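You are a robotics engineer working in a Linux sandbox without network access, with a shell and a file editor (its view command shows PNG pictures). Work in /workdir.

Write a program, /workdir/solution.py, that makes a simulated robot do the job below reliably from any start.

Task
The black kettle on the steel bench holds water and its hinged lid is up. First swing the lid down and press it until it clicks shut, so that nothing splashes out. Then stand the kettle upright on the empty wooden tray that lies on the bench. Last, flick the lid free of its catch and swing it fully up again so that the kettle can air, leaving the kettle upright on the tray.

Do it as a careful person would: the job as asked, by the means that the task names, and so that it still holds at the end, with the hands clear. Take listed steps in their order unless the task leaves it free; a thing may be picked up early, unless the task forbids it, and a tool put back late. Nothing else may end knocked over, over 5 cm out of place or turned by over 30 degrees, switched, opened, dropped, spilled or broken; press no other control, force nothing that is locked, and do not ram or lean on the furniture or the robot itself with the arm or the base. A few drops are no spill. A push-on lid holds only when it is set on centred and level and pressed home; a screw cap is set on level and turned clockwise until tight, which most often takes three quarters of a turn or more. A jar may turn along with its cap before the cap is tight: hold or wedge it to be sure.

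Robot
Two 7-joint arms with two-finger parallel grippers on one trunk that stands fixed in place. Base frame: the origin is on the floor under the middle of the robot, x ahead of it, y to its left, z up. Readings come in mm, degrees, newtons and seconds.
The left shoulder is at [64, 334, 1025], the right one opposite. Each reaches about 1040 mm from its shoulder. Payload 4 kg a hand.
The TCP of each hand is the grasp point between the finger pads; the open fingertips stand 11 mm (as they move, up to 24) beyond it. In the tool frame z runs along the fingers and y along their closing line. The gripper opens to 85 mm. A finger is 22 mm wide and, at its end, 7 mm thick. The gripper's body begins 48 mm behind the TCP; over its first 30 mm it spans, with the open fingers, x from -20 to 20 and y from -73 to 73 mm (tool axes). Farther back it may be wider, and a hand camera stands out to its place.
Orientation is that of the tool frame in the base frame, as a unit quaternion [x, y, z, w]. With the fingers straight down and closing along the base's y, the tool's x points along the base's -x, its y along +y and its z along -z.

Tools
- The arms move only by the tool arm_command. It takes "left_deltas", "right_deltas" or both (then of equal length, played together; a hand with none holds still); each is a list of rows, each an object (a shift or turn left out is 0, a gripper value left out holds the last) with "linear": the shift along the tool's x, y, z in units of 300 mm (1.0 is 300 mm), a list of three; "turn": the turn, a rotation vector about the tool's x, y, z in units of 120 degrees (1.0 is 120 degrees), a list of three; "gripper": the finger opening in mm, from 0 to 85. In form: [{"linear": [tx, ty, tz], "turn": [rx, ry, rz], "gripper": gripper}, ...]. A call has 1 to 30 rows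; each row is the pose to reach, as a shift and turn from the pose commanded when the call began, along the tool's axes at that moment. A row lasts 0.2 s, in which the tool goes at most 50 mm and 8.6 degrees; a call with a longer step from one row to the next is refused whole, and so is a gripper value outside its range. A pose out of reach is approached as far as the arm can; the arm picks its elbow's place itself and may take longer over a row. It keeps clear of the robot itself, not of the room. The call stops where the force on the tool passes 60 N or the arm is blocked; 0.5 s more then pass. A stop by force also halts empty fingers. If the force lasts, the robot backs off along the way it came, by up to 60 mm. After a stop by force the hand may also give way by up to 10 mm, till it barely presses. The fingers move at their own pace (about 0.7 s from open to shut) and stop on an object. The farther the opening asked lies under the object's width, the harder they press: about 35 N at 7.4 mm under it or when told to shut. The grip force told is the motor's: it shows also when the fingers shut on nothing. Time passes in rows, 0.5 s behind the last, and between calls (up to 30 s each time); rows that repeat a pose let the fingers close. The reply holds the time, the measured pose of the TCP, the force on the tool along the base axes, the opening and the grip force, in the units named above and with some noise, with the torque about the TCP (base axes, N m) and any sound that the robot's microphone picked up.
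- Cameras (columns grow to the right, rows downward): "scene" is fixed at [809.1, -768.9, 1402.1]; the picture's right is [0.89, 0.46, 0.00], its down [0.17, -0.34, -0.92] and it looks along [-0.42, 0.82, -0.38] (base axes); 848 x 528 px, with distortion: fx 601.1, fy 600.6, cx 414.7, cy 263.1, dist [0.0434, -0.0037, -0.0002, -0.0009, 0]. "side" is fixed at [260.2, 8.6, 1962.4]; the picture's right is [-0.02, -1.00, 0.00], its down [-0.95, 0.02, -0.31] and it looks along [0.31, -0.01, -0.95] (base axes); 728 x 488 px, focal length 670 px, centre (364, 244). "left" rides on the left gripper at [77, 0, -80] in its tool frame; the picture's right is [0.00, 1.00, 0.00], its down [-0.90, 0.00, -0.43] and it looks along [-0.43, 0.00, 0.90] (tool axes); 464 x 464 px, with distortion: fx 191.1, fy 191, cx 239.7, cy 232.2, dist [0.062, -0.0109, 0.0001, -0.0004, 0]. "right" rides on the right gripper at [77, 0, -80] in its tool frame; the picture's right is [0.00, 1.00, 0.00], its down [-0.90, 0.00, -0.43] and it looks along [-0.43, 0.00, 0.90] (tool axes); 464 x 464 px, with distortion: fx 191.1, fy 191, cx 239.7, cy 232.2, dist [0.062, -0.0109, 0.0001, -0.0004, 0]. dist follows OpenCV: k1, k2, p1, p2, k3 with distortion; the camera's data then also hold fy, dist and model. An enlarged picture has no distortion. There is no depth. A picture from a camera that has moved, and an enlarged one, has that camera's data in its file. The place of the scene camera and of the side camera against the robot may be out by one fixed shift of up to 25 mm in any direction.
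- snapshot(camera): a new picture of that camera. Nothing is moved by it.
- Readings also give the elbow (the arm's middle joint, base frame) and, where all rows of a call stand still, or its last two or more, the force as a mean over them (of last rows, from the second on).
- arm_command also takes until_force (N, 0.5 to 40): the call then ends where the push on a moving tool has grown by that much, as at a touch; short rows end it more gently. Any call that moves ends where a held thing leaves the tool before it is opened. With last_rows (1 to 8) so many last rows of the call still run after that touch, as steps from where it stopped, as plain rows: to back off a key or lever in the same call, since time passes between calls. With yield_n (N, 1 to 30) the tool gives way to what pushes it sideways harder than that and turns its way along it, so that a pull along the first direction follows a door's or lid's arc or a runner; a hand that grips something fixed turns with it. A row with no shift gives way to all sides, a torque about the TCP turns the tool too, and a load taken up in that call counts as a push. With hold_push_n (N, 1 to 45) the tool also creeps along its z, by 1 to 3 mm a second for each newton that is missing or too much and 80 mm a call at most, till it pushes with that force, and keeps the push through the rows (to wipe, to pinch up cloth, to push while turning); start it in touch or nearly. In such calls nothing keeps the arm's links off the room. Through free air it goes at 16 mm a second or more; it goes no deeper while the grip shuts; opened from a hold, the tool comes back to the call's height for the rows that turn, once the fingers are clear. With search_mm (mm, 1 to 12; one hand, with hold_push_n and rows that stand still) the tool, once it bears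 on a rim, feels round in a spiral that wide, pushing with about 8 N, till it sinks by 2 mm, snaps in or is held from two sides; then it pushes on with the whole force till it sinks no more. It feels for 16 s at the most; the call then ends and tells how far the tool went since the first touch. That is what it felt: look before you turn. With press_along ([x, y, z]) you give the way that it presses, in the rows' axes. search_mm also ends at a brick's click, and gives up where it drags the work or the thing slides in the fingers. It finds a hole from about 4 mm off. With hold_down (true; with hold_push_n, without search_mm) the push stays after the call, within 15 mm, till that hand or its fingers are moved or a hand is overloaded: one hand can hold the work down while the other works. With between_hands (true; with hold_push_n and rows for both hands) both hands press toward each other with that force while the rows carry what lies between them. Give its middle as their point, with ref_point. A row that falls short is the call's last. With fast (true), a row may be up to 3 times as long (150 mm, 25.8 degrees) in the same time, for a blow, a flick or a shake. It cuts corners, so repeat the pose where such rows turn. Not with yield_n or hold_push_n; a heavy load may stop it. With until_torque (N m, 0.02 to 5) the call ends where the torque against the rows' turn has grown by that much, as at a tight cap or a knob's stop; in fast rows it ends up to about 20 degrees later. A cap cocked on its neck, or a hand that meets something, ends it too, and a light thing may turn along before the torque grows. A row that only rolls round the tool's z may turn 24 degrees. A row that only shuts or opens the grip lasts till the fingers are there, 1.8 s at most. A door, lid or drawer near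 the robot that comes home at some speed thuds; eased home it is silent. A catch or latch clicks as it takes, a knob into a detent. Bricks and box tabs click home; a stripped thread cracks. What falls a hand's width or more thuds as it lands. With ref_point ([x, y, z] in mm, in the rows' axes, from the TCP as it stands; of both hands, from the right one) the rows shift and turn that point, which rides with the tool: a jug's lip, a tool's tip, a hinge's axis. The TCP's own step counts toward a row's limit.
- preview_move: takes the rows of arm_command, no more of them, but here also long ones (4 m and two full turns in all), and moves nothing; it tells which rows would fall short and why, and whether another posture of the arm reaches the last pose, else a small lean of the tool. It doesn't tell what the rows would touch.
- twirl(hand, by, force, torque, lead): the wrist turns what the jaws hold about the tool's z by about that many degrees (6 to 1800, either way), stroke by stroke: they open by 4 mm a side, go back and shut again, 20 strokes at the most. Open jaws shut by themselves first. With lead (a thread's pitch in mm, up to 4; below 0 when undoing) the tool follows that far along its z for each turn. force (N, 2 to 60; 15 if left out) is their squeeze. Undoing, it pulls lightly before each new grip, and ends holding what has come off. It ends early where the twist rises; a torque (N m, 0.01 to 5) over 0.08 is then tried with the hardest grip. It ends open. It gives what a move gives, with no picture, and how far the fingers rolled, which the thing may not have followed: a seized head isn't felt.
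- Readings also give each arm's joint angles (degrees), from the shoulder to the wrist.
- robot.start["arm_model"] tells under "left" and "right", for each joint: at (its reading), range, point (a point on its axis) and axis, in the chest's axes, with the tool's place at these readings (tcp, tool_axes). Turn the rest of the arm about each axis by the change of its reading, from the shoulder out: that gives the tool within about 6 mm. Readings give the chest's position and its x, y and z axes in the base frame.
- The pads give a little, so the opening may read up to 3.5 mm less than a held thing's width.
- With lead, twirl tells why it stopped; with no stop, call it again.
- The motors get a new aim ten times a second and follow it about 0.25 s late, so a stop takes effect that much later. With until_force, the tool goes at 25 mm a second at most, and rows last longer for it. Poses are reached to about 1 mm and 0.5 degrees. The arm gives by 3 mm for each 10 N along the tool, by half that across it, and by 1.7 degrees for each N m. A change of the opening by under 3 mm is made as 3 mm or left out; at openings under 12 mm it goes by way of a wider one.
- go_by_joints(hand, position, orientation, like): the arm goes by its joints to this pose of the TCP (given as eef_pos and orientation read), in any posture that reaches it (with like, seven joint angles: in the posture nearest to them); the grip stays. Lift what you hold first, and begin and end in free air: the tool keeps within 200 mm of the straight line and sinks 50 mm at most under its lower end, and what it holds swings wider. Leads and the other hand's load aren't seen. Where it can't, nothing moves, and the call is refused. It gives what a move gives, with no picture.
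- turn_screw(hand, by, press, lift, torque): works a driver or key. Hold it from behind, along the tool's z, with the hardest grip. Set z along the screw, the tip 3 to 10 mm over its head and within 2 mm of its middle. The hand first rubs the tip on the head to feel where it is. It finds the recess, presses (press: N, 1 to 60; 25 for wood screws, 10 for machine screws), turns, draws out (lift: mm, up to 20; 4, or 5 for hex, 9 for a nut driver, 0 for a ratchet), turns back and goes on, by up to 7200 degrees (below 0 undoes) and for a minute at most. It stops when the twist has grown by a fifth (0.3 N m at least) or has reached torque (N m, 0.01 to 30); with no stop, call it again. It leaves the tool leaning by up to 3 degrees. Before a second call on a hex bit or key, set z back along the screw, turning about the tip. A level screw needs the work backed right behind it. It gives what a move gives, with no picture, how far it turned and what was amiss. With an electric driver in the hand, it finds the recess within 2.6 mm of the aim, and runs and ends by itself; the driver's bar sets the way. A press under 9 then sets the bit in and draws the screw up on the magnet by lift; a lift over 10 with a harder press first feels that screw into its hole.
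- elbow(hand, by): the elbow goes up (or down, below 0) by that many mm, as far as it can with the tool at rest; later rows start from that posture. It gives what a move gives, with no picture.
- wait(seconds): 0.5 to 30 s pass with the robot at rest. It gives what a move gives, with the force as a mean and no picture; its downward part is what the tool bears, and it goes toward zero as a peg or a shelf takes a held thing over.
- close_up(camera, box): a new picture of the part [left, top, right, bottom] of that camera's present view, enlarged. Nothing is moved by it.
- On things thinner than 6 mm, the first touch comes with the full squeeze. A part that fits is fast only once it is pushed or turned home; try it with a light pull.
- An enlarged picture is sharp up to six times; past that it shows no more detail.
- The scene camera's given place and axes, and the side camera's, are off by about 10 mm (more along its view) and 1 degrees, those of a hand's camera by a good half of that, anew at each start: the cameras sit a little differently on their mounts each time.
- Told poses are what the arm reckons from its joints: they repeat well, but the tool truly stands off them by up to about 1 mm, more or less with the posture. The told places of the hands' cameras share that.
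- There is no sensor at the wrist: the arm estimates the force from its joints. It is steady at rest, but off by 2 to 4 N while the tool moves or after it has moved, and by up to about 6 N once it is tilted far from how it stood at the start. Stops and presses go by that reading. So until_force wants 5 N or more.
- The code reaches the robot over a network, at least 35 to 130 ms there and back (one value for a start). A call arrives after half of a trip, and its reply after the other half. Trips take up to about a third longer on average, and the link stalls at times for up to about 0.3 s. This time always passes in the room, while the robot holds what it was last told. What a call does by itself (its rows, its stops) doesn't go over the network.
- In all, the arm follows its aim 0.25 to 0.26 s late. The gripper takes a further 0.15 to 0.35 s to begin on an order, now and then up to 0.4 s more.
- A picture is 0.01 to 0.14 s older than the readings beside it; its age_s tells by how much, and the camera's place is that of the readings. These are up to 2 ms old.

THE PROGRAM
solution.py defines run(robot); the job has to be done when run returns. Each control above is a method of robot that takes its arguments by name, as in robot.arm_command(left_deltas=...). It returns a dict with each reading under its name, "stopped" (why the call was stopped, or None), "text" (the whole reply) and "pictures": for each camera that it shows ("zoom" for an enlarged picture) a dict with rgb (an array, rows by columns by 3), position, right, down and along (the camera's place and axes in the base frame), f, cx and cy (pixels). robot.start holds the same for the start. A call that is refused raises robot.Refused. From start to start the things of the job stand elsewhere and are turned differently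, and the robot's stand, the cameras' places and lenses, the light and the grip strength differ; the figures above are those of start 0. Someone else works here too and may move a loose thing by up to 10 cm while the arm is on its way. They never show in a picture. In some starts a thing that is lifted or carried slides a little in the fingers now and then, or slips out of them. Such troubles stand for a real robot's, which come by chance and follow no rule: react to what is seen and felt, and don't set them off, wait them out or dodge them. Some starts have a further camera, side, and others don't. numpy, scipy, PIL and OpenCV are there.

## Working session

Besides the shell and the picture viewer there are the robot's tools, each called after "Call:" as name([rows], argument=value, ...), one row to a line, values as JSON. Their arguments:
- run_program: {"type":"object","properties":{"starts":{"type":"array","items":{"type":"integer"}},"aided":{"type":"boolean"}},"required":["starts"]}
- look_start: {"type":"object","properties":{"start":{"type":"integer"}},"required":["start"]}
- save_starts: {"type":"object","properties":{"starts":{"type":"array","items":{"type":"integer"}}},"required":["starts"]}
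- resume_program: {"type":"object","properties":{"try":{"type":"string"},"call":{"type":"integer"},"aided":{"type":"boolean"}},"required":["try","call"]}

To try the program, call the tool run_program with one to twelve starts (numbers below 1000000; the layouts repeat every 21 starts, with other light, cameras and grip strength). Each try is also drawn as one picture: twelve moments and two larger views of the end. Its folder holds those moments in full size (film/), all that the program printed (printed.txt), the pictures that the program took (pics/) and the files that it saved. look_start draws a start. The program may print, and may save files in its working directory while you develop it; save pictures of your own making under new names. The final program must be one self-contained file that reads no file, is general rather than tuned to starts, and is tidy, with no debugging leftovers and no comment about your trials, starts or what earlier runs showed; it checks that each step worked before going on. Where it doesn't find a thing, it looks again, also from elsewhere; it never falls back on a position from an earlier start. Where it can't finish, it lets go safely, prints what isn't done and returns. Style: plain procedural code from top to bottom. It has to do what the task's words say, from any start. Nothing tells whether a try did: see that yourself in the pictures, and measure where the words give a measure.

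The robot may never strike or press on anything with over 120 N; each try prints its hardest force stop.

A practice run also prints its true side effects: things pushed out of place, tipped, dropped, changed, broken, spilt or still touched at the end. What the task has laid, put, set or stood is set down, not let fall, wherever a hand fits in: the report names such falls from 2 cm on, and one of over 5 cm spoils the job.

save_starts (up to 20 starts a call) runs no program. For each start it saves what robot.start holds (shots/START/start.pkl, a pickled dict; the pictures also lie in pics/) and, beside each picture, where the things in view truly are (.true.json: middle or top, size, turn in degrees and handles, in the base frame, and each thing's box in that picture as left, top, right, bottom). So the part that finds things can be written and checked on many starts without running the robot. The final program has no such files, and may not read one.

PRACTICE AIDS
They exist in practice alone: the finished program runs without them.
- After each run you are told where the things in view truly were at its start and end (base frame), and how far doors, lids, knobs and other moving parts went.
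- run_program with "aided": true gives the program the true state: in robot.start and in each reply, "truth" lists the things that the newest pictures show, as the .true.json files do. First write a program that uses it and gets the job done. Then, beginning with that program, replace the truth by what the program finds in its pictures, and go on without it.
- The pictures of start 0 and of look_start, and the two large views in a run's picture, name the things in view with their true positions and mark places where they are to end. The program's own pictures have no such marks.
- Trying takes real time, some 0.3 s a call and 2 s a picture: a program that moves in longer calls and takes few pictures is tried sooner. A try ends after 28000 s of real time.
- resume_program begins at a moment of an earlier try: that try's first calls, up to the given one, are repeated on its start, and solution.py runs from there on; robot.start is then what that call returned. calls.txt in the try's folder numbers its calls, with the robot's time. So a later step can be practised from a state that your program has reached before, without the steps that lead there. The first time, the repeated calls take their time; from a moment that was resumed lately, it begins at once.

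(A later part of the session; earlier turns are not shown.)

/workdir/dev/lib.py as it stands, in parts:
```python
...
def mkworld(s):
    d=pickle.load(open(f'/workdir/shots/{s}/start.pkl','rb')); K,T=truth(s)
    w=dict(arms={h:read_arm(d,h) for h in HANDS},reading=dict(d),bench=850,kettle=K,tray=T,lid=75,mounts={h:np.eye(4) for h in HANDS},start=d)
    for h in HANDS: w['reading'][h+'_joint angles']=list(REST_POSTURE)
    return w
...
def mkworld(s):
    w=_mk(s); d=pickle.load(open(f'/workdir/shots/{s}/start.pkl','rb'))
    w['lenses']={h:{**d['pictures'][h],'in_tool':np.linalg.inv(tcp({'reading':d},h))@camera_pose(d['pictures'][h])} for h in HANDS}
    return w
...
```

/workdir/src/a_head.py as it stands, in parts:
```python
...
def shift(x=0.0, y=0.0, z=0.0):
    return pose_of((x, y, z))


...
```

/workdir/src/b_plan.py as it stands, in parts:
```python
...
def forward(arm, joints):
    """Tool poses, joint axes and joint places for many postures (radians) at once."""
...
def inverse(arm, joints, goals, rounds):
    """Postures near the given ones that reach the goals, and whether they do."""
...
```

```bash
cd /workdir; cat src/d_sight.py
```

```text
# ---------------------------------------------------------------- shapes

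def ring(radius, z, count=48):
    angles = (np.arange(count) + 0.5) * 2 * np.pi / count
    return np.column_stack([radius * np.cos(angles), radius * np.sin(angles), np.full(count, float(z))])


def kettle_parts(lid):
    """A shape is a list of convex parts, each with its name and its corners."""
    body = np.vstack([ring(77.2, 0), ring(78.5, 2.5), ring(69.6, 100), ring(58.2, 193)])
    spout = np.array([[x, side * y, z] for side in (1, -1)
                      for x, y, z in ((-77, 3, 193), (-74, 8, 193), (-55, 26, 193), (-64, 0, 145))])
    switch = applied(turn("z", -60), np.array([[x, y, z] for x in (98, 122) for y in (-11, 11) for z in (18, 24)]))
    slices = [applied(shift(x, 0, z) @ turn("y", 90 + bend), ring(11.3, 0, 16)) for x, z, bend in (
        (60, 175.5, 0), (92.6, 179, 0), (108.4, 174.8, 30), (120, 163.3, 60), (124.1, 147.5, 90),
        (124.1, 66.8, 90), (120.6, 54, 120), (111.2, 44.5, 150), (98.3, 41, 180), (70, 34.6, 180))]
    disc = np.vstack([np.maximum(ring(radius, z) - [60, 0, 0], [-cut, -radius, z]) for radius, z, cut in (
        (52.4, -7.6, 96.3), (58.5, -1.6, 102.6), (58.5, 1.2, 102.6), (29, 7.5, 102.6))])
    knob = np.vstack([ring(9, 17.6, 16), ring(12, 20.6, 16), ring(12, 24.2, 16), ring(8, 27.2, 16)]) - [KNOB_REACH, 0, 0]
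    stem = np.vstack([ring(5, 0, 8), ring(5, 18, 8)]) - [KNOB_REACH, 0, 0]
    return ([("body", corners) for corners in (body, spout, switch)]
            + [("handle", np.vstack(pair)) for pair in zip(slices, slices[1:])]
            + [("lid", applied(lid_frame(lid), corners)) for corners in (disc, knob, stem)])


def tray_parts():
    corners = ring(20, TRAY_RIM - 2, 24)
    return [("rim", corners + np.sign(corners) * [TRAY_SIZE[0] / 2 - 20, TRAY_SIZE[1] / 2 - 20, 0])]


def kettle_balls(kettle, lid):
    balls = np.array([[0, 0, 35, 90], [0, 0, 105, 80], [0, 0, 170, 76], [108, 0, 65, 45], [108, 0, 150, 45],
                      [*applied(lid_frame(lid), np.array([-60, 0, 0])), 68]], float)
    return np.column_stack([applied(kettle, balls[:, :3]), balls[:, 3]])


def finger_balls(gap):
    ahead = 13 * (1 - (gap / 85) ** 2)
    return np.array([[0, side * y, z, radius] for side in (1, -1) for y, z, radius in
                     ((gap / 2 + 4, ahead + 2, 16), (gap / 2 + 7, ahead - 16, 19), (gap / 2 + 14, ahead - 36, 24),
                      (gap / 4 + 32, -56, 28))])


# ---------------------------------------------------------------- pictures

def robot_balls(world, hands=HANDS):
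    """Balls (x, y, z, radius) that cover the arms as they stand."""
    balls = []
    for hand in hands:
        middles, radii = arm_balls(world["arms"][hand], joints_of(world, hand)[None])
        fingers = finger_balls(gap_of(world, hand))
        balls += [np.column_stack([middles[0], radii]),
                  np.column_stack([applied(tcp(world, hand), fingers[:, :3]), fingers[:, 3]])]
    return np.vstack(balls)


def look(world, hand, middle=None, radius=0.0):
    """A picture from a hand's camera: of all that it sees, or enlarged round a point."""
    lens = world["lenses"][hand]
    size = lens["rgb"].shape[0]
    half, centre = size / 2, np.full(2, size / 2)
    if middle is not None:
        local = applied(np.linalg.inv(tcp(world, hand) @ lens["in_tool"]), np.asarray(middle))
        if local[2] > radius:
            half = min(half, lens["f"] * radius * np.linalg.norm(local) / local[2] ** 2)
            centre = np.clip(local[:2] / local[2] * lens["f"] + [lens["cx"], lens["cy"]], half, size - half)
    box = [int(value) for value in (*(centre - half), *(centre + half))]
    picture = note(world, world["robot"].close_up(camera=hand, box=box))["pictures"]["zoom"]
    colours = cv2.GaussianBlur(picture["rgb"].astype(np.float32), (0, 0), 0.9)
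    brown = (colours[..., 0] - colours[..., 2]) * 100 / (np.median(colours) + 1)
    return {"camera": camera_pose(picture) @ world["mounts"][hand], "f": picture["f"], "balls": robot_balls(world),
            "centre": np.array([picture["cx"], picture["cy"]]),
            "kettle": colours.mean(axis=2), "tray": -brown}


def camera_pose(picture):
    axes = np.column_stack([picture["right"], picture["down"], picture["along"]])
    return pose_of(picture["position"], Rotation.from_matrix(axes).as_matrix())


def remounted(views, mount):
    return [{**view, "camera": view["camera"] @ mount} for view in views]


def projected(view, points):
    """Pixels and depths of points."""
    local = (points - view["camera"][:3, 3]) @ view["camera"][:3, :3]
    depth = np.maximum(local[..., 2], 1.0)
    return local[..., :2] / depth[..., None] * view["f"] + view["centre"], depth


def sampled(image, pixels):
    """The image's values at a table of pixels."""
    if not pixels.size:
        return np.zeros(pixels.shape[:2])
    pixels = pixels.astype(np.float32)
    return cv2.remap(image, pixels[..., 0], pixels[..., 1], cv2.INTER_LINEAR, borderMode=cv2.BORDER_REPLICATE)


def unhidden(eye, points, balls):
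    """Which points have none of the balls between them and the eye."""
    rays = points - eye
    lengths = np.linalg.norm(rays, axis=-1)
    free = np.ones(lengths.shape, bool)
    for *middle, radius in balls:
        towards = middle - eye
        if towards @ towards > (radius + 8) ** 2:
            abreast = rays @ towards / lengths
            along = np.clip(abreast, 0, lengths)
            free &= towards @ towards + along * (along - 2 * abreast) > radius ** 2
    return free


def in_sight(view, points):
    pixels, depth = projected(view, points)
    inside = (pixels > 4).all(axis=-1) & (pixels < np.array(view["kettle"].shape[::-1]) - 5).all(axis=-1)
    seen = inside & (depth > 30)
    seen[seen] = unhidden(view["camera"][:3, 3], points[seen], view["balls"])
    return seen


# ---------------------------------------------------------------- outlines

def outline(view, parts, pose):
    """The visible outline of a shape: its points (own frame), outward normals (picture) and part names."""
    cover = np.zeros(view["kettle"].shape, np.uint8)
    points, normals, names = [], [], []
    for name, corners in parts:
        pixels, depth = projected(view, applied(pose, corners))
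        corners, pixels, depth = corners[depth > 15], pixels[depth > 15], depth[depth > 15]
        if len(corners) < 3:
            continue
        hull = cv2.convexHull(pixels.astype(np.float32), returnPoints=False)[:, 0]
        cv2.fillConvexPoly(cover, np.round(16 * pixels[hull]).astype(np.int32), 1, shift=4)
        ahead = np.roll(hull, -1)
        sides = pixels[ahead] - pixels[hull]
        lengths = np.linalg.norm(sides, axis=1) + 1e-9
        marks = np.r_[0, np.cumsum(lengths * (depth[hull] + depth[ahead]) / 2 / view["f"])]
        side, share = np.divmod(np.interp(np.arange(1.5, marks[-1], 3), marks, np.arange(len(marks))), 1)
        side = side.astype(int)
        points.append(corners[hull[side]] + share[:, None] * (corners[ahead] - corners[hull])[side])
        normals.append(sides[side, ::-1] * [1, -1] / lengths[side, None])
        names += [name] * len(side)
    if not names:
        return np.zeros((0, 3)), np.zeros((0, 2)), np.array([], str)
    points, normals, names = np.vstack(points), np.vstack(normals), np.array(names)
    pixels, _ = projected(view, applied(pose, points))
    free = sampled(cover, (pixels + 2.5 * normals)[None])[0] == 0
    free[free] = in_sight(view, applied(pose, points[free]))
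    return points[free], normals[free], names[free]


def darker_inside(image, pixels, outward):
    """A score for outline pixels: above zero where the image is darker inside than outside."""
    return np.clip(sampled(image, pixels + outward) - sampled(image, pixels - outward), -6, 18) - 6


def slide_outline(view, thing, parts, pose, reach):
    """Slide the outline as a whole over the picture, by up to reach (mm), to where it fits best."""
    points, normals, _ = outline(view, parts, pose)
    pixels, depth = projected(view, applied(pose, points))
    scale = view["f"] / depth
    steps = np.arange(-reach, reach + 1, 4.0)
    tries = pixels + np.stack(np.meshgrid(steps, steps), axis=-1).reshape(-1, 1, 2) * scale[:, None]
    scores = darker_inside(view[thing], tries[:, ::2], 4 * (scale[:, None] * normals)[::2]).sum(axis=1)
    return {"points": points, "normals": normals, "scale": scale, "pixels": tries[scores.argmax()],
            "clear": np.ones(len(points), bool), "score": scores.max()}


def edges_near(view, thing, parts, pose, reach):
    """For each point of the outline, the clearest edge within reach (mm) that is darker inside."""
    points, normals, names = outline(view, parts, pose)
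    pixels, depth = projected(view, applied(pose, points))
    scale = view["f"] / depth
    offsets = np.linspace(-reach, reach, 41)
    line = pixels[:, None] + offsets[:, None] * (scale[:, None] * normals)[:, None]
    rise = sampled(view[thing], line + normals[:, None]) - sampled(view[thing], line - normals[:, None])
    best = (rise * np.exp(-0.5 * (offsets / reach) ** 2)).argmax(axis=1)
    return {"points": points, "normals": normals, "names": names, "scale": scale, "off": offsets[best],
            "pixels": line[np.arange(len(best)), best], "clear": rise[np.arange(len(best)), best] > FAINTEST_EDGE}


def nudge(values):
    return pose_of(values[:3], Rotation.from_rotvec(np.radians(values[3:])).as_matrix())


def fit(views, thing, parts, pose, sway, reaches, mount_sway=(0,) * 6):
    """Shift a shape till its outline lies on the edges in the views.

    sway tells how far it may be off along and about the base axes. With mount_sway, the
    views' camera is set right as well. Gives the pose and the change of the camera's mount.
    """
    def tried(x):
        change = x * np.r_[sway, mount_sway]
        return shift(*pose[:3, 3]) @ nudge(change[:6]) @ pose_of(rotation=pose[:3, :3]), nudge(change[6:])

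    def misses(x):
        placed, mount = tried(x)
        gaps = [((projected(view, applied(placed, edge["points"]))[0] - edge["pixels"]) * edge["normals"]).sum(axis=1)
                / edge["scale"] for view, edge in zip(remounted(views, mount), edges)]
        return np.concatenate(gaps)[np.concatenate([edge["clear"] for edge in edges])]

    x = np.zeros(12)
    for reach in reaches:
        placed, mount = tried(x)
        match = slide_outline if reach > 10 else edges_near
        edges = [match(view, thing, parts, placed, reach) for view in remounted(views, mount)]
        now = misses(x)
        slopes = np.column_stack([(misses(x + 0.001 * unit) - now) / 0.001 for unit in np.eye(12)])
        for _ in range(5):
            weighted = slopes.T * 0.2 / (1 + (4 * now / reach) ** 2)
            step = -np.linalg.solve(weighted @ slopes + np.eye(12), weighted @ now + x)
            x, now = x + step, now + slopes @ step
    return tried(x)


def agreement(views, thing, parts, pose, part=None):
    """The share of a shape's outline (or of one part's) that lies on edges, and its length in mm."""
    hits = []
    for view in views:
        edge = edges_near(view, thing, parts, pose, 6)
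        hit = edge["clear"] & (np.abs(edge["off"]) < 1.2 + 1 / edge["scale"])
        hits += list(hit if part is None else hit[edge["names"] == part])
    return sum(hits) / max(1, len(hits)), 3 * len(hits)


# ---------------------------------------------------------------- searching pictures

def bench_grid(step):
    return np.stack(np.meshgrid(np.arange(240, 1040, step), np.arange(-720, 720, step), indexing="ij"), axis=-1)


def best_three(score, places):
    """The numbers of the three best places that lie well apart."""
    numbers = []
    for _ in range(3):
        numbers.append(score.argmax())
        score = np.where(np.linalg.norm(places - places[numbers[-1]], axis=1) < 70, -np.inf, score)
    return numbers


def kettle_spots(views, height):
    """The places on the bench where a kettle's cone would stand out darkest."""
    places = bench_grid(8.0).reshape(-1, 2)
    angles, heights = np.array([(side * 90, z) for side in (1, -1) for z in range(15, 190, 28)]
                               + [(a, 0) for a in range(-60, 61, 20)] + [(a, 194) for a in range(120, 241, 30)]).T
    score = np.zeros(len(places))
    for view in views:
        towards = view["camera"][:2, 3] - places
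        around = np.arctan2(towards[:, 1], towards[:, 0])[:, None] + np.radians(angles)
        outward = np.stack([np.cos(around), np.sin(around), 0 * around], axis=-1) * (79 - 0.1 * heights[:, None])
        axis = np.column_stack([places, np.full(len(places), height)])[:, None] + heights[:, None] * UP
        inside, outside = (sampled(view["kettle"], projected(view, axis + share * outward)[0]) for share in (0.8, 1.22))
        contrast = np.clip((outside - inside) / (outside + inside + 10), -0.1, 0.3)
        score += (contrast * in_sight(view, axis + outward)).mean(axis=1)
    return [shift(*places[i], height) for i in best_three(score, places)]


def search_kettle(views, spot, sway, mount_sway=(0,) * 6):
    """The kettle's pose near a spot, the lid's angle and the change of the camera's mount."""
    found = []
    for lid in (0, LID_UP):
        parts = kettle_parts(lid)
        pose = max((spot @ turn("z", yaw) for yaw in range(0, 360, 8)), key=lambda pose: sum(
            slide_outline(view, "kettle", parts, pose, 28)["score"] for view in views[::1 + len(views) // 3]))
        pose, mount = fit(views, "kettle", parts, pose, sway, (32, 12, 8, 6, 4), mount_sway)
        found.append((support(remounted(views, mount), "kettle", parts, pose), pose, mount))
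    _, pose, mount = max(found, key=lambda one: one[0])
    lid = lid_angle(remounted(views, mount), pose, LID_UP)
    pose, change = fit(remounted(views, mount), "kettle", kettle_parts(lid), pose, sway, (6, 4, 3), mount_sway)
    return pose, lid, mount @ change


def lid_angle(views, pose, expected):
    """In which of its resting places the lid is; where the views hardly tell, the expected one."""
    return max((0, LID_UP, LID_STOP),
               key=lambda lid: support(views, "kettle", kettle_parts(lid), pose) + 60 * (lid == expected))


def support(views, thing, parts, pose):
    """The length of outline that lies on edges, less the length that does not."""
    share, length = agreement(views, thing, parts, pose)
    return (2 * share - 1) * length


def tray_spots(views, height):
    """The poses at which a rectangle of the tray's size stands out brownest from the bench."""
    step = 5.0
    grid = bench_grid(step)
    points = np.concatenate([grid, np.full((*grid.shape[:2], 1), height + TRAY_RIM)], axis=-1)
    plan, count = np.zeros(grid.shape[:2]), np.zeros(grid.shape[:2])
    for view in views:
        seen = in_sight(view, points)
        tone = sampled(view["tray"], projected(view, points)[0])
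        if seen.any():
            plan += seen * np.interp(np.median(tone[seen]) - tone, [0, 25, 90, 130], [0, 1, 1, 0])
            count += seen
    plan /= np.maximum(count, 1)
    offsets = np.stack(np.meshgrid(*[np.arange(-240, 241, step)] * 2, indexing="ij"), axis=-1)
    yaws, scores = np.arange(0, 180, 4), []
    for yaw in yaws:
        beyond = (np.abs(offsets @ turn("z", yaw)[:2, :2]) - np.divide(TRAY_SIZE, 2)).max(axis=-1)
        inside, around = (beyond < 0) & (beyond > -40), (beyond > 0) & (beyond < 25)
        kernel = inside / inside.sum() - around / around.sum()
        scores.append(cv2.filter2D(plan, -1, kernel, borderType=cv2.BORDER_CONSTANT).ravel())
    places, yaws = grid.reshape(-1, 2), yaws[np.argmax(scores, axis=0)]
    return [standing(*places[i], height, yaws[i]) for i in best_three(np.max(scores, axis=0), places)]
```

```bash
cd /workdir; cat src/e_find.py; cat dev/spy.py; cat dev/x1.py; cat dev/lib.py
```

```text
# ---------------------------------------------------------------- finding the things

def middle_of(world):
    return applied(world["kettle"], np.array([20.0, 0, 150 if world["lid"] else 115]))


def on_tray(world, position):
    """How far a point lies from the tray's middle, along and across it."""
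    return np.abs(applied(np.linalg.inv(world["tray"]), position)[:2])


def floor_at(world, position):
    """The height of what a kettle stands on at that place."""
    inside = "tray" in world and (on_tray(world, position) < np.divide(TRAY_SIZE, 2) - 60).all()
    return world["bench"] + TRAY_FLOOR * inside


def tour(world, hand, middle, radius, pattern, cost_of):
    """Enlarged pictures of a point from close by; the hand ends high up. None are taken if it cannot get there."""
    choice = get_ready(world, plan_views(world, hand, middle, pattern, cost_of))
    views = []
    if choice:
        for stop in range(len(pattern)):
            move(world, hand, choice["way"][1 + 3 * stop:4 + 3 * stop])
            views.append(look(world, hand, middle, radius))
        move(world, hand, choice["way"][-1:])
    return views


def lookouts(world):
    """Put the hands in one place after another to overlook the bench; yields the hands to look with."""
    for hand in HANDS:
        rest(world, hand)
    yield HANDS
    yield HANDS
    for hand, y in (("right", -250), ("left", 250), ("right", 0), ("left", -100)):
        middle = np.array([620, y, world["bench"] + 200])
        if get_ready(world, plan_views(world, hand, middle, [(0, 0)], lambda azimuth, elevation: -0.3 * elevation)):
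            yield (hand,)
        rest(world, hand)


def fits_well(views, thing, parts, pose):
    share, length = agreement(views, thing, parts, pose)
    return share > 0.62 and length > 250


def find_kettle(world):
    """Search the bench for the kettle and see how its lid stands."""
    for hands in lookouts(world):
        for spot in kettle_spots([look(world, hand) for hand in hands], world["bench"]):
            spot[2, 3] = floor_at(world, spot[:3, 3])
            views = [look(world, hand, spot[:3, 3] + 150 * UP, 220) for hand in hands]
            for some in [views] + [[view] for view in views[::-1] if len(views) > 1]:
                pose, lid, _ = search_kettle(some, spot, SLID)
                if fits_well(some, "kettle", kettle_parts(lid), pose):
                    world.update(kettle=pose, lid=lid)
                    return
    raise Trouble("no upright kettle is to be seen")


def check_kettle(world, hands, sway=SLID):
    """Look whether the kettle is about where it is thought to be, and if so, where exactly."""
    views = [look(world, hand, middle_of(world), 200) for hand in hands]
    pose, _ = fit(views, "kettle", kettle_parts(world["lid"]), world["kettle"], sway, (24, 8, 5))
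    lid = lid_angle(views, pose, world["lid"])
    pose, _ = fit(views, "kettle", kettle_parts(lid), pose, sway, (6, 4, 3))
    if not fits_well(views, "kettle", kettle_parts(lid), pose):
        return False
    world.update(kettle=pose, lid=lid)
    return True


def take_stock(world):
    """Rest both arms and see how the kettle stands."""
    for hand in HANDS:
        rest(world, hand)
    if not check_kettle(world, HANDS):
        find_kettle(world)


def fit_tray(world, views, guess):
    """Find the tray's rim near the guess; True if it is there."""
    views = [{**view, "balls": np.vstack([view["balls"], kettle_balls(world["kettle"], world["lid"])])} for view in views]
    pose, _ = fit(views, "tray", tray_parts(), guess, SLID, (28, 12, 8, 5, 3))
    share, length = agreement(views, "tray", tray_parts(), pose)
    if share < 0.75 or length < 400:
        return False
    world["tray"] = pose
    return True


def search_tray(world, hands):
    """Search what these hands' cameras see for the tray; True if it is found."""
    views = [look(world, hand) for hand in hands]
    for view in views:
        view["balls"] = np.vstack([view["balls"], kettle_balls(world["kettle"], world["lid"])])
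    for spot in tray_spots(views, world["bench"]):
        nearest = min(hands, key=lambda hand: apart(tcp(world, hand), spot)[0])
        if fit_tray(world, [look(world, nearest, spot[:3, 3], 230)], spot):
            return True
    return False


def find_tray(world):
    if not any(search_tray(world, hands) for hands in lookouts(world)):
        raise Trouble("no tray is to be seen")


def calibrate(world, hand):
    """Learn how a hand's camera sits on its mount, from views of the kettle with the wrist rolled."""
    for attempt in range(4):
        spot = shift(*world["kettle"][:3, 3])
        side = 180 + 90 * attempt
        views = tour(world, hand, spot[:3, 3] + 150 * UP, 230, [(-90, 22), (-30, -22), (30, 22), (90, -22)],
                     lambda azimuth, elevation: 0.1 * abs(elevation - 47) + 0.05 * attempt * abs(wrapped(azimuth - side)))
        if views:
            pose, lid, mount = search_kettle(views, spot, (30, 30, 1.5, 0, 0, 10), (7, 7, 7, 0.6, 0.6, 0.6))
            if all(fits_well([view], "kettle", kettle_parts(lid), pose) for view in remounted(views, mount)):
                world["mounts"][hand] = world["mounts"][hand] @ mount
                world.update(kettle=standing(*pose[:2, 3], spot[2, 3], yaw_of(pose)), lid=lid)
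                return
        find_kettle(world)
    raise Trouble(f"the {hand} camera gets no clear view of the kettle")


import pickle, sys
np.set_printoptions(precision=1,suppress=True,linewidth=200)
TR={}; LOG=[]; LAST={'n':0}
_note=note
def note(world,reply):
    LAST['n']+=1
    for t in reply.get('truth') or []:
        o=TR.get(t['name'])
        if t['name']=='wood tray': t['centre']=t['top']; t['tilt']=0
        if o and t['name'] in('kettle','wood tray') and np.abs(np.array(o['centre'])-t['centre']).max()>3 and (t['name']!='kettle' or 'held' not in world): print('   TRUTH',LAST['n'],t['name'],o['centre'],o['yaw'],'->',t['centre'],t['yaw'],t['tilt'])
        TR[t['name']]=t
    LAST['reply']=reply
    ex=[x for x in reply['text'].split('\n') if not x.startswith(('left_','right_','chest','t:','right joints','left joints','taken','every row')) and 'times;' not in x]
    if ex: print('   >>',LAST['n'],reply.get('t'),[x[:130] for x in ex])
    return _note(world,reply)
def _err(P):
    if 'kettle' not in TR: return f"at {P[:3,3]} {yaw_of(P):.0f} tilt {np.degrees(np.arccos(min(1,P[2,2]))):.1f}"
    k=TR['kettle']
    return f"err {applied(P,np.array([31.5,0,98]))-k['centre']} {wrapped(yaw_of(P)-k['yaw']):.1f} tilt {np.degrees(np.arccos(min(1,P[2,2]))):.0f}/{k['tilt']} lid {TR['kettle lid']['now']}"
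_look=look
def look(world,hand,*a):
    v=_look(world,hand,*a)
    LOG.append(dict(tag=sys._getframe(1).f_code.co_name,n=LAST['n'],hand=hand,pic=dict(LAST['reply']['pictures']['zoom']),balls=v['balls'],truth=dict(TR),tool=tcp(world,hand),mount=world['mounts'][hand],kettle=world['kettle'],lid=world['lid'],tray=world.get('tray')))
    return v
_fw=fits_well
def fits_well(views,thing,parts,pose):
    ok=_fw(views,thing,parts,pose); s,l=agreement(views,thing,parts,pose); hs,hl=agreement(views,thing,parts,pose,'handle')
    LOG[-1]['fit']=pose
    who=sys._getframe(1).f_code.co_name
    if who!='<genexpr>' or not ok: print(f"  {LAST['n']} {who[:5]} {LOG[-1]['hand'][0] if len(views)==1 else 'b'} {'ok' if ok else 'BAD'} {s:.2f}/{l} h{hs:.2f}/{hl} {_err(pose)}")
    return ok
_ft=fit_tray
def fit_tray(world,views,guess):
    ok=_ft(world,views,guess); T=world.get('tray',guess)
    print(f"  {LAST['n']} tray {LOG[-1]['hand'][0]} {ok}",(T[:2,3]-TR['wood tray']['top'][:2]) if 'wood tray' in TR else T[:2,3])
    return ok
_run=run
def run(robot):
    try: _run(robot)
    finally: pickle.dump(LOG,open('log.pkl','wb'))


def run(robot):
    def p(tag,r):
        print(tag,r['t'],r['left_eef_pos'],r['left_ft_force'],r['left_moment'],r['left_finger_gap'],r['left_grip_force'],r['left_joint angles'],r['left_elbow'],r['stopped'])
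    r=robot.wait(seconds=0.5); p('start',r)
    world={'robot':robot,'reading':r,'clicks':0}
    robot.close_up(camera='scene',box=[250,150,620,520]); robot.snapshot(camera='left'); robot.snapshot(camera='side')
    for i in range(6):
        move(world,'left',[shift(z=7.5)@tcp(world,'left')],pace=8); p('up',world['reading'])
    robot.close_up(camera='scene',box=[250,150,620,520]); robot.snapshot(camera='left')
import pickle,json,glob,time,sys,os
exec(''.join(open('/workdir/src/'+f).read() for f in sorted(os.listdir('/workdir/src')) if f.endswith('.py')))
np.set_printoptions(precision=1,suppress=True,linewidth=200)
def truth(s):
    T={}
    for f in glob.glob(f'/workdir/shots/{s%21}/pics/*.true.json'):
        for t in json.load(open(f))['things']: T[t['name']]=t
    k=T['kettle']; w=T['wood tray']
    return standing(*k['centre'][:2],850,k['yaw'])@shift(-31.5),standing(*w['top'][:2],850,w['yaw'])
def mkworld(s):
    d=pickle.load(open(f'/workdir/shots/{s}/start.pkl','rb')); K,T=truth(s)
    w=dict(arms={h:read_arm(d,h) for h in HANDS},reading=dict(d),bench=850,kettle=K,tray=T,lid=75,mounts={h:np.eye(4) for h in HANDS},start=d)
    for h in HANDS: w['reading'][h+'_joint angles']=list(REST_POSTURE)
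    return w
_mk=mkworld
def mkworld(s):
    w=_mk(s); d=pickle.load(open(f'/workdir/shots/{s}/start.pkl','rb'))
    w['lenses']={h:{**d['pictures'][h],'in_tool':np.linalg.inv(tcp({'reading':d},h))@camera_pose(d['pictures'][h])} for h in HANDS}
    return w
def toview(l,mount=np.eye(4)):
    class R:
        def close_up(s,**k): return {'text':'','pictures':{'zoom':l['pic']}}
    global robot_balls
    rb=robot_balls; robot_balls=lambda w:l['balls']
    v=look({'robot':R(),'clicks':0,'lenses':{l['hand']:{'rgb':l['pic']['rgb']}},'mounts':{l['hand']:mount}},l['hand']); robot_balls=rb
    v['rgb']=l['pic']['rgb']; return v
def ltruth(l):
    k=l['truth']['kettle']; w=l['truth']['wood tray']
    return standing(*k['centre'][:2],k['foot_top_z'][0],k['yaw'])@shift(-31.5),standing(*w['top'][:2],850,w['yaw']),l['truth']['kettle lid']['now']
def draw(v,shapes=(),mask=False,sc=1):
    im=(255*(v['rgb']/255)**0.7).astype(np.uint8)
    if mask:
        g=np.stack(np.meshgrid(np.arange(464),np.arange(464)),-1); ray=np.concatenate([(g-v['centre'])/v['f'],np.ones((464,464,1))],-1)*300
        m=~unhidden(v['camera'][:3,3],applied(v['camera'],ray),v['balls']); im[m,2]=im[m,2]//2+80
    im=cv2.resize(im,None,fx=sc,fy=sc)
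    for thing,parts,pose in shapes:
        e=edges_near(v,thing,parts,pose,6); px=projected(v,applied(pose,e['points']))[0]; hit=e['clear']&(np.abs(e['off'])<1.2+1/e['scale'])
        for q,h in zip(px,hit): cv2.circle(im,(int((q[0]+.5)*sc),int((q[1]+.5)*sc)),1,(0,255,0) if h else (255,0,0),-1)
    return im
def sheet(ims,cols,name='/workdir/pics/z.png'):
    ims=list(ims)+[0*ims[0]]*(-len(ims)%cols)
    cv2.imwrite(name,np.vstack([np.hstack(ims[i:i+cols]) for i in range(0,len(ims),cols)])[...,::-1])
```

```bash
cd /workdir; ls runs/013_start0 runs/013_start0/pics; cat runs/013_start0/printed.txt; tail -30 runs/012_start0/calls.txt | cut -c1-200 | head -5; grep -n "" runs/012_start0/printed.txt | cut -c1-200 | sed -n 1,90p
```

```text
runs/013_start0:
calls.txt
film
film.png
pics
printed.txt
solution.py

runs/013_start0/pics:
095_zoom.json
095_zoom.png
096_left.json
096_left.png
097_side.json
097_side.png
105_zoom.json
105_zoom.png
106_left.json
106_left.png
start 130.1 [659.8, -151.6, 974.0] [-0.7, 2.0, 2.1] [1.05, -0.25, 0.32] 43.8 34.5 [38.8, 56.8, -13.0, 100.4, -21.2, -71.6, -17.6] [337.2, 113.9, 1257.0] None
up 131.2 [657.6, -154.9, 974.8] [-0.3, -0.7, -11.7] [1.44, -0.49, 0.24] 43.8 34.2 [38.9, 56.1, -12.9, 100.6, -21.1, -70.4, -16.8] [334.8, 114.9, 1261.0] None
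up 131.9 [657.4, -153.9, 975.1] [-0.6, 0.0, -11.2] [1.53, -0.47, 0.15] 43.8 33.6 [38.9, 55.9, -13.0, 100.8, -21.3, -70.1, -16.5] [334.1, 115.8, 1262.0] None
up 132.8 [657.2, -154.3, 975.5] [-0.6, 0.0, -11.5] [1.58, -0.36, 0.15] 43.8 34.3 [38.8, 55.5, -13.1, 100.8, -21.6, -69.2, -16.1] [333.0, 117.8, 1265.1] None
up 134.0 [657.9, -152.1, 976.8] [-3.6, 0.1, 1.7] [1.0, -0.27, 0.3] 43.0 32.3 [39.1, 55.1, -12.2, 101.1, -21.6, -68.8, -14.9] [330.1, 117.3, 1267.1] stopped in row 1 (left hand): the arm was blocked; the commanded pose is now the measured one
up 134.8 [656.3, -152.6, 977.0] [-2.0, -2.6, -6.2] [1.21, -0.38, 0.35] 42.7 30.9 [39.2, 54.4, -12.3, 101.4, -22.1, -67.6, -14.2] [327.9, 118.8, 1271.0] None
up 135.6 [656.9, -150.9, 979.7] [-1.2, -1.3, -12.8] [1.46, -0.29, 0.17] 42.7 31.0 [39.2, 53.7, -12.1, 101.5, -22.6, -66.7, -13.3] [325.9, 119.9, 1274.9] None
167 252.0 s close_up
168 254.0 s arm_command
169 254.1 s close_up
170 255.0 s arm_command
171 257.1 s arm_command
1:  10 find_ b ok 0.66/2265 h0.54/369 err [2.2 2.9 0. ] 0.9 tilt 0/0 lid 74.9
2:DEV refused left it found no way there; nothing moved
3:DEV not ready 0 left
4:DEV refused left it found no way there; nothing moved
5:DEV not ready 1 left
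6:  43 check r ok 0.86/1047 h0.06/51 err [-0.3  2.6  0. ] 0.1 tilt 0/0 lid 74.9
7:  45 check l ok 0.85/771 h0.88/126 err [1.9 4.8 0. ] -1.8 tilt 0/0 lid 74.9
8:  47 check l ok 0.89/564 h0.00/0 err [1.  1.4 0. ] 0.2 tilt 0/0 lid 74.9
9:  49 check l ok 0.97/366 h0.00/0 err [-0.2  1.7  0. ] 3.4 tilt 0/0 lid 74.9
10:DEV knob gap 24.1 13.0
11:   >> 51 94.4 ['heard: click']
12:  59 check b ok 0.88/1914 h0.89/441 err [0.3 1.4 0. ] -0.1 tilt 0/0 lid -0.0
13:DEV shut True 1 0
14:  62 tray l True [0.5 2. ]
15:DEV carry left -20 8.0 [ 0. -1.  0.]
16:  67 check r ok 0.88/870 h0.85/159 err [-0.5  1.1  0. ] 0.0 tilt 0/0 lid -0.0
17:  69 check l ok 0.77/924 h0.81/372 err [0.6 1.7 0. ] 0.4 tilt 0/0 lid -0.0
18:  71 check l ok 0.81/621 h0.77/297 err [1.4 1.  0. ] 0.7 tilt 0/0 lid -0.0
19:  73 check l ok 0.80/417 h0.74/267 err [ 1.7 -0.1  0. ] 0.8 tilt 0/0 lid -0.0
20:   TRUTH 75 kettle [617.0, -241.0, 948.0] 63.0 -> [620.0, -237.0, 950.0] 62.0 3
21:   >> 76 132.1 ['stops so far: 1', 'stopped in row 6 (left hand): the arm was blocked; the commanded pose is now the measured one']
22:   >> 77 133.3 ['stops so far: 1']
23:  78 check l ok 0.86/327 h0.86/177 err [1.  1.4 0.3] 0.2 tilt 1/2 lid -0.0
24:DEV load 1.4 gap 42.7 True (np.float64(13.433780498940617), np.float64(4.574151619559407))
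25:   >> 79 136.9 ['stops so far: 1']
26:   >> 80 138.0 ['stops so far: 1']
27:  81 tray r True [-1.3 -0.4]
28:DEV tray seen True
29:   >> 82 139.4 ['stops so far: 1']
30:  83 check l ok 0.85/330 h0.88/168 err [1.8 1.  0.4] 0.6 tilt 1/2 lid -0.0
31:DEV load 1.5 gap 42.7 True (np.float64(2.8453626595402683), np.float64(0.751952950872615))
32:   TRUTH 84 wood tray [555.0, 243.0, 856.0] 88.0 -> [538.0, 394.0, 856.0] 94.0 0
33:   >> 84 144.5 ['stops so far: 1']
34:   TRUTH 85 wood tray [538.0, 394.0, 856.0] 94.0 -> [533.0, 483.0, 856.0] 96.0 0
35:   >> 85 146.1 ['stops so far: 1']
36:   >> 86 147.9 ['stops so far: 1']
37:   >> 87 149.1 ['stops so far: 1']
38:DEV down -1.3
39:   TRUTH 88 wood tray [532.0, 483.0, 856.0] 96.0 -> [531.0, 489.0, 856.0] 96.0 0
40:   >> 88 151.3 ['stops so far: 1']
41:   >> 89 152.7 ['stops so far: 1']
42:   >> 90 154.5 ['stops so far: 1']
43:   >> 91 166.5 ['stops so far: 1']
44:   >> 92 167.6 ['stops so far: 1']
45:   >> 93 170.5 ['stops so far: 1']
46:   >> 94 171.6 ['stops so far: 1']
47:  96 check b ok 0.70/2136 h0.83/561 err [-2.  5.  6.] 1.1 tilt 0/0 lid -0.0
48:   >> 97 176.6 ['stops so far: 1']
49:   >> 98 177.7 ['stops so far: 1']
50:DEV carry left 0 2.3 [ 0. -1.  0.]
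51:   >> 100 178.6 ['stops so far: 1']
52:  101 check r ok 0.85/1023 h0.96/162 err [-3.6 -3.4  6. ] 0.5 tilt 0/0 lid -0.0
53:   >> 102 180.6 ['stops so far: 1']
54:  103 check l BAD 0.53/1077 h0.56/372 err [-2.8  8.   6. ] 2.3 tilt 0/0 lid -0.0
55:   >> 104 182.1 ['stops so far: 1']
56:   >> 105 184.1 ['stops so far: 1']
57:   >> 106 187.5 ['stops so far: 1']
58:   >> 107 188.6 ['stops so far: 1']
59:  109 check b ok 0.69/2151 h0.84/567 err [-1.9  5.   6. ] 1.0 tilt 0/0 lid -0.0
60:   >> 110 193.6 ['stops so far: 1']
61:   >> 111 194.6 ['stops so far: 1']
62:DEV carry left 0 2.3 [ 0. -1.  0.]
63:   >> 113 195.5 ['stops so far: 1']
64:  114 check r ok 0.85/1020 h0.96/159 err [-3.6 -3.5  6. ] 0.6 tilt 0/0 lid -0.0
65:   >> 115 197.6 ['stops so far: 1']
66:  116 check l BAD 0.57/1056 h0.62/360 err [-2.9  7.5  6. ] 2.6 tilt 0/0 lid -0.0
67:   >> 117 199.2 ['stops so far: 1']
68:   >> 118 201.0 ['stops so far: 1']
69:   >> 119 204.4 ['stops so far: 1']
70:   >> 120 205.6 ['stops so far: 1']
71:  122 check b ok 0.69/2145 h0.82/561 err [-1.9  4.8  6. ] 1.0 tilt 0/0 lid -0.0
72:   >> 123 209.6 ['stops so far: 1']
73:   >> 124 210.7 ['stops so far: 1']
74:   >> 126 212.2 ['stops so far: 1']
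75:  127 check r ok 0.85/1020 h0.96/159 err [-3.7 -3.4  6. ] 0.6 tilt 0/0 lid -0.0
76:   >> 128 213.3 ['stops so far: 1']
77:  129 check l ok 0.76/615 h0.93/267 err [-6.   2.2  6. ] -1.1 tilt 0/0 lid -0.0
78:   >> 130 214.9 ['stops so far: 1']
79:  131 check l ok 0.66/519 h0.90/186 err [-5.6  0.8  6. ] -1.1 tilt 0/0 lid -0.0
80:   >> 132 216.3 ['stops so far: 1']
81:  133 check l BAD 0.49/453 h0.81/159 err [-3.3 -2.3  6. ] 1.1 tilt 0/0 lid -0.0
82:   >> 134 217.3 ['stops so far: 1']
83:   >> 135 218.7 ['stops so far: 1']
84:   >> 136 219.7 ['stops so far: 1']
85:   >> 137 222.8 ['stops so far: 1']
86:   >> 138 223.9 ['stops so far: 1']
87:  140 check b ok 0.69/2145 h0.83/564 err [-2.1  4.9  6. ] 1.1 tilt 0/0 lid -0.0
88:   >> 141 227.8 ['stops so far: 1']
89:   >> 142 228.9 ['stops so far: 1']
90:   >> 144 229.8 ['stops so far: 1']
```

View /workdir/runs/013_start0/pics/095_zoom.png

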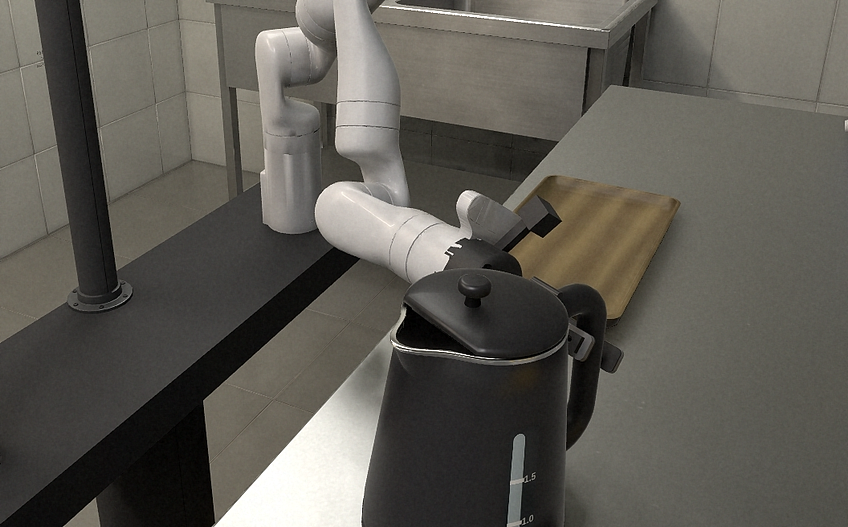

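View /workdir/runs/013_start0/pics/097_side.png

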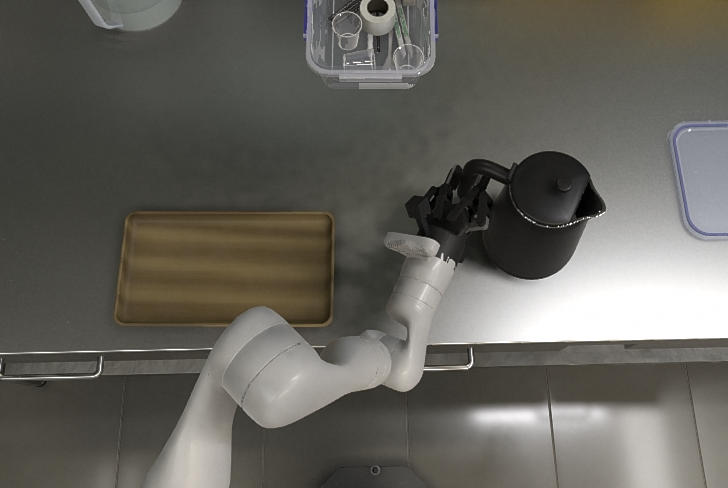

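View /workdir/runs/013_start0/film.png

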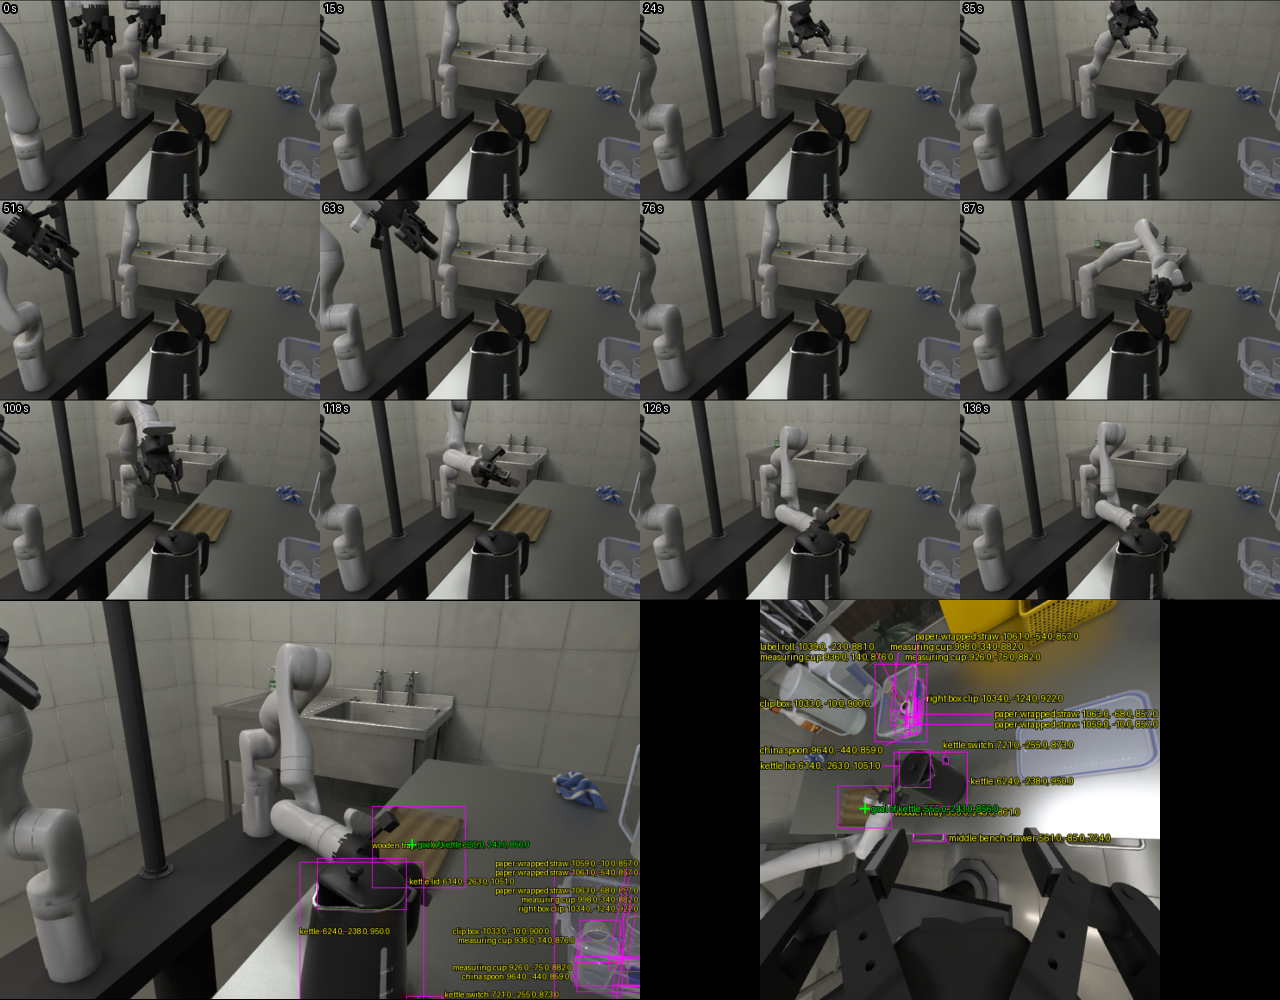

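```bash
cd /workdir; cat > dev/q1.py <<'E'
exec(open('/workdir/dev/lib.py').read())
w=mkworld(0); arm=w['arms']['left']
print(np.degrees(arm['limits']))
J=np.array([[38.8, 56.8, -13.0, 100.4, -21.2, -71.6, -17.6],[38.9, 56.1, -12.9, 100.6, -21.1, -70.4, -16.8],[38.9, 55.9, -13.0, 100.8, -21.3, -70.1, -16.5],[38.8, 55.5, -13.1, 100.8, -21.6, -69.2, -16.1],[39.1, 55.1, -12.2, 101.1, -21.6, -68.8, -14.9],[39.2, 53.7, -12.1, 101.5, -22.6, -66.7, -13.3]])
T,ax,pl=forward(arm,np.radians(J))
for t in T: print(t[:3,3],np.degrees(Rotation.from_matrix(t[:3,:3]@T[0,:3,:3].T).as_rotvec()), t[:3,2])
com=np.array([603,-269,930.])
print('axes',ax[0]); print('places',pl[0])
print('torque',[round(float(np.cross((com-p)/1000,[0,0,-15.5])@a),2) for a,p in zip(ax[0],pl[0])])
q,ok=inverse(arm,np.radians(J[:1]),(shift(z=22.5)@T[0])[None],2); print(np.degrees(q)-J[0], J[3]-J[0])
E
python3 dev/q1.py; grep -l "joint" runs/*/printed.txt; sed -n 60,90p runs/012_start0/calls.txt
```

```text
[[-175.  175.]
 [-126.  126.]
 [-175.  175.]
 [   2.  145.]
 [-175.  175.]
 [-117.  117.]
 [-175.  175.]]
[ 659.4 -152.1  973.8] [-0.  0. -0.] [ 0.9 -0.4 -0. ]
[ 657.6 -154.7  975.8] [ 1.   0.2 -0.6] [ 0.9 -0.4 -0. ]
[ 656.5 -154.5  975.2] [ 1.3  0.4 -0.6] [ 0.9 -0.4 -0. ]
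[ 656.9 -154.3  975.5] [ 1.7  0.9 -0.6] [ 0.9 -0.4 -0. ]
[ 657.8 -151.7  976.5] [ 3.5  0.1 -0.5] [ 0.9 -0.4 -0. ]
[ 656.8 -150.5  980. ] [ 5.   0.8 -0.5] [ 0.9 -0.4 -0.1]
axes [[ 0.   0.  -1. ]
 [ 0.6  0.8  0. ]
 [ 0.7 -0.5  0.5]
 [ 0.7  0.7 -0.2]
 [ 0.2 -0.4 -0.9]
 [ 0.4  0.9 -0.3]
 [ 0.9 -0.4 -0. ]]
places [[  59.9  330.   896.4]
 [  63.2  334.2 1024.8]
 [ 204.4  228.8 1140. ]
 [ 337.   114.2 1256.4]
 [ 364.3   25.1 1069.8]
 [ 380.4  -18.1  974.5]
 [ 531.3  -90.6  974.1]]
torque [0.0, 12.38, 1.79, 7.01, -0.81, 4.54, 2.01]
[[-0.2 -2.8 -0.3  0.4 -0.9  2.2  1.1]] [ 0.  -1.3 -0.1  0.4 -0.4  2.4  1.5]
runs/004_start2/printed.txt
runs/006_start17/printed.txt
runs/007_start5/printed.txt
runs/008_start4/printed.txt
runs/009_start16/printed.txt
runs/010_start0/printed.txt
runs/011_start0/printed.txt
runs/011_start1/printed.txt
runs/011_start11/printed.txt
runs/011_start15/printed.txt
runs/011_start18/printed.txt
runs/011_start8/printed.txt
runs/012_start8/printed.txt
60 108.3 s close_up
61 108.4 s close_up
62 108.7 s close_up
63 119.1 s go_by_joints
64 120.2 s wait
65 120.3 s preview_move
66 121.5 s arm_command
67 121.6 s close_up
68 123.5 s arm_command
69 123.5 s close_up
70 125.0 s arm_command
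71 125.1 s close_up
72 126.4 s arm_command
73 126.5 s close_up
74 127.7 s wait
75 129.8 s arm_command
76 132.1 s arm_command
77 133.3 s wait
78 133.4 s close_up
79 136.9 s go_by_joints
80 138.0 s wait
81 138.1 s close_up
82 139.4 s wait
83 139.4 s close_up
84 144.5 s arm_command
85 146.1 s arm_command
86 147.9 s arm_command
87 149.1 s wait
88 151.3 s arm_command
89 152.7 s arm_command
90 154.5 s arm_command
```

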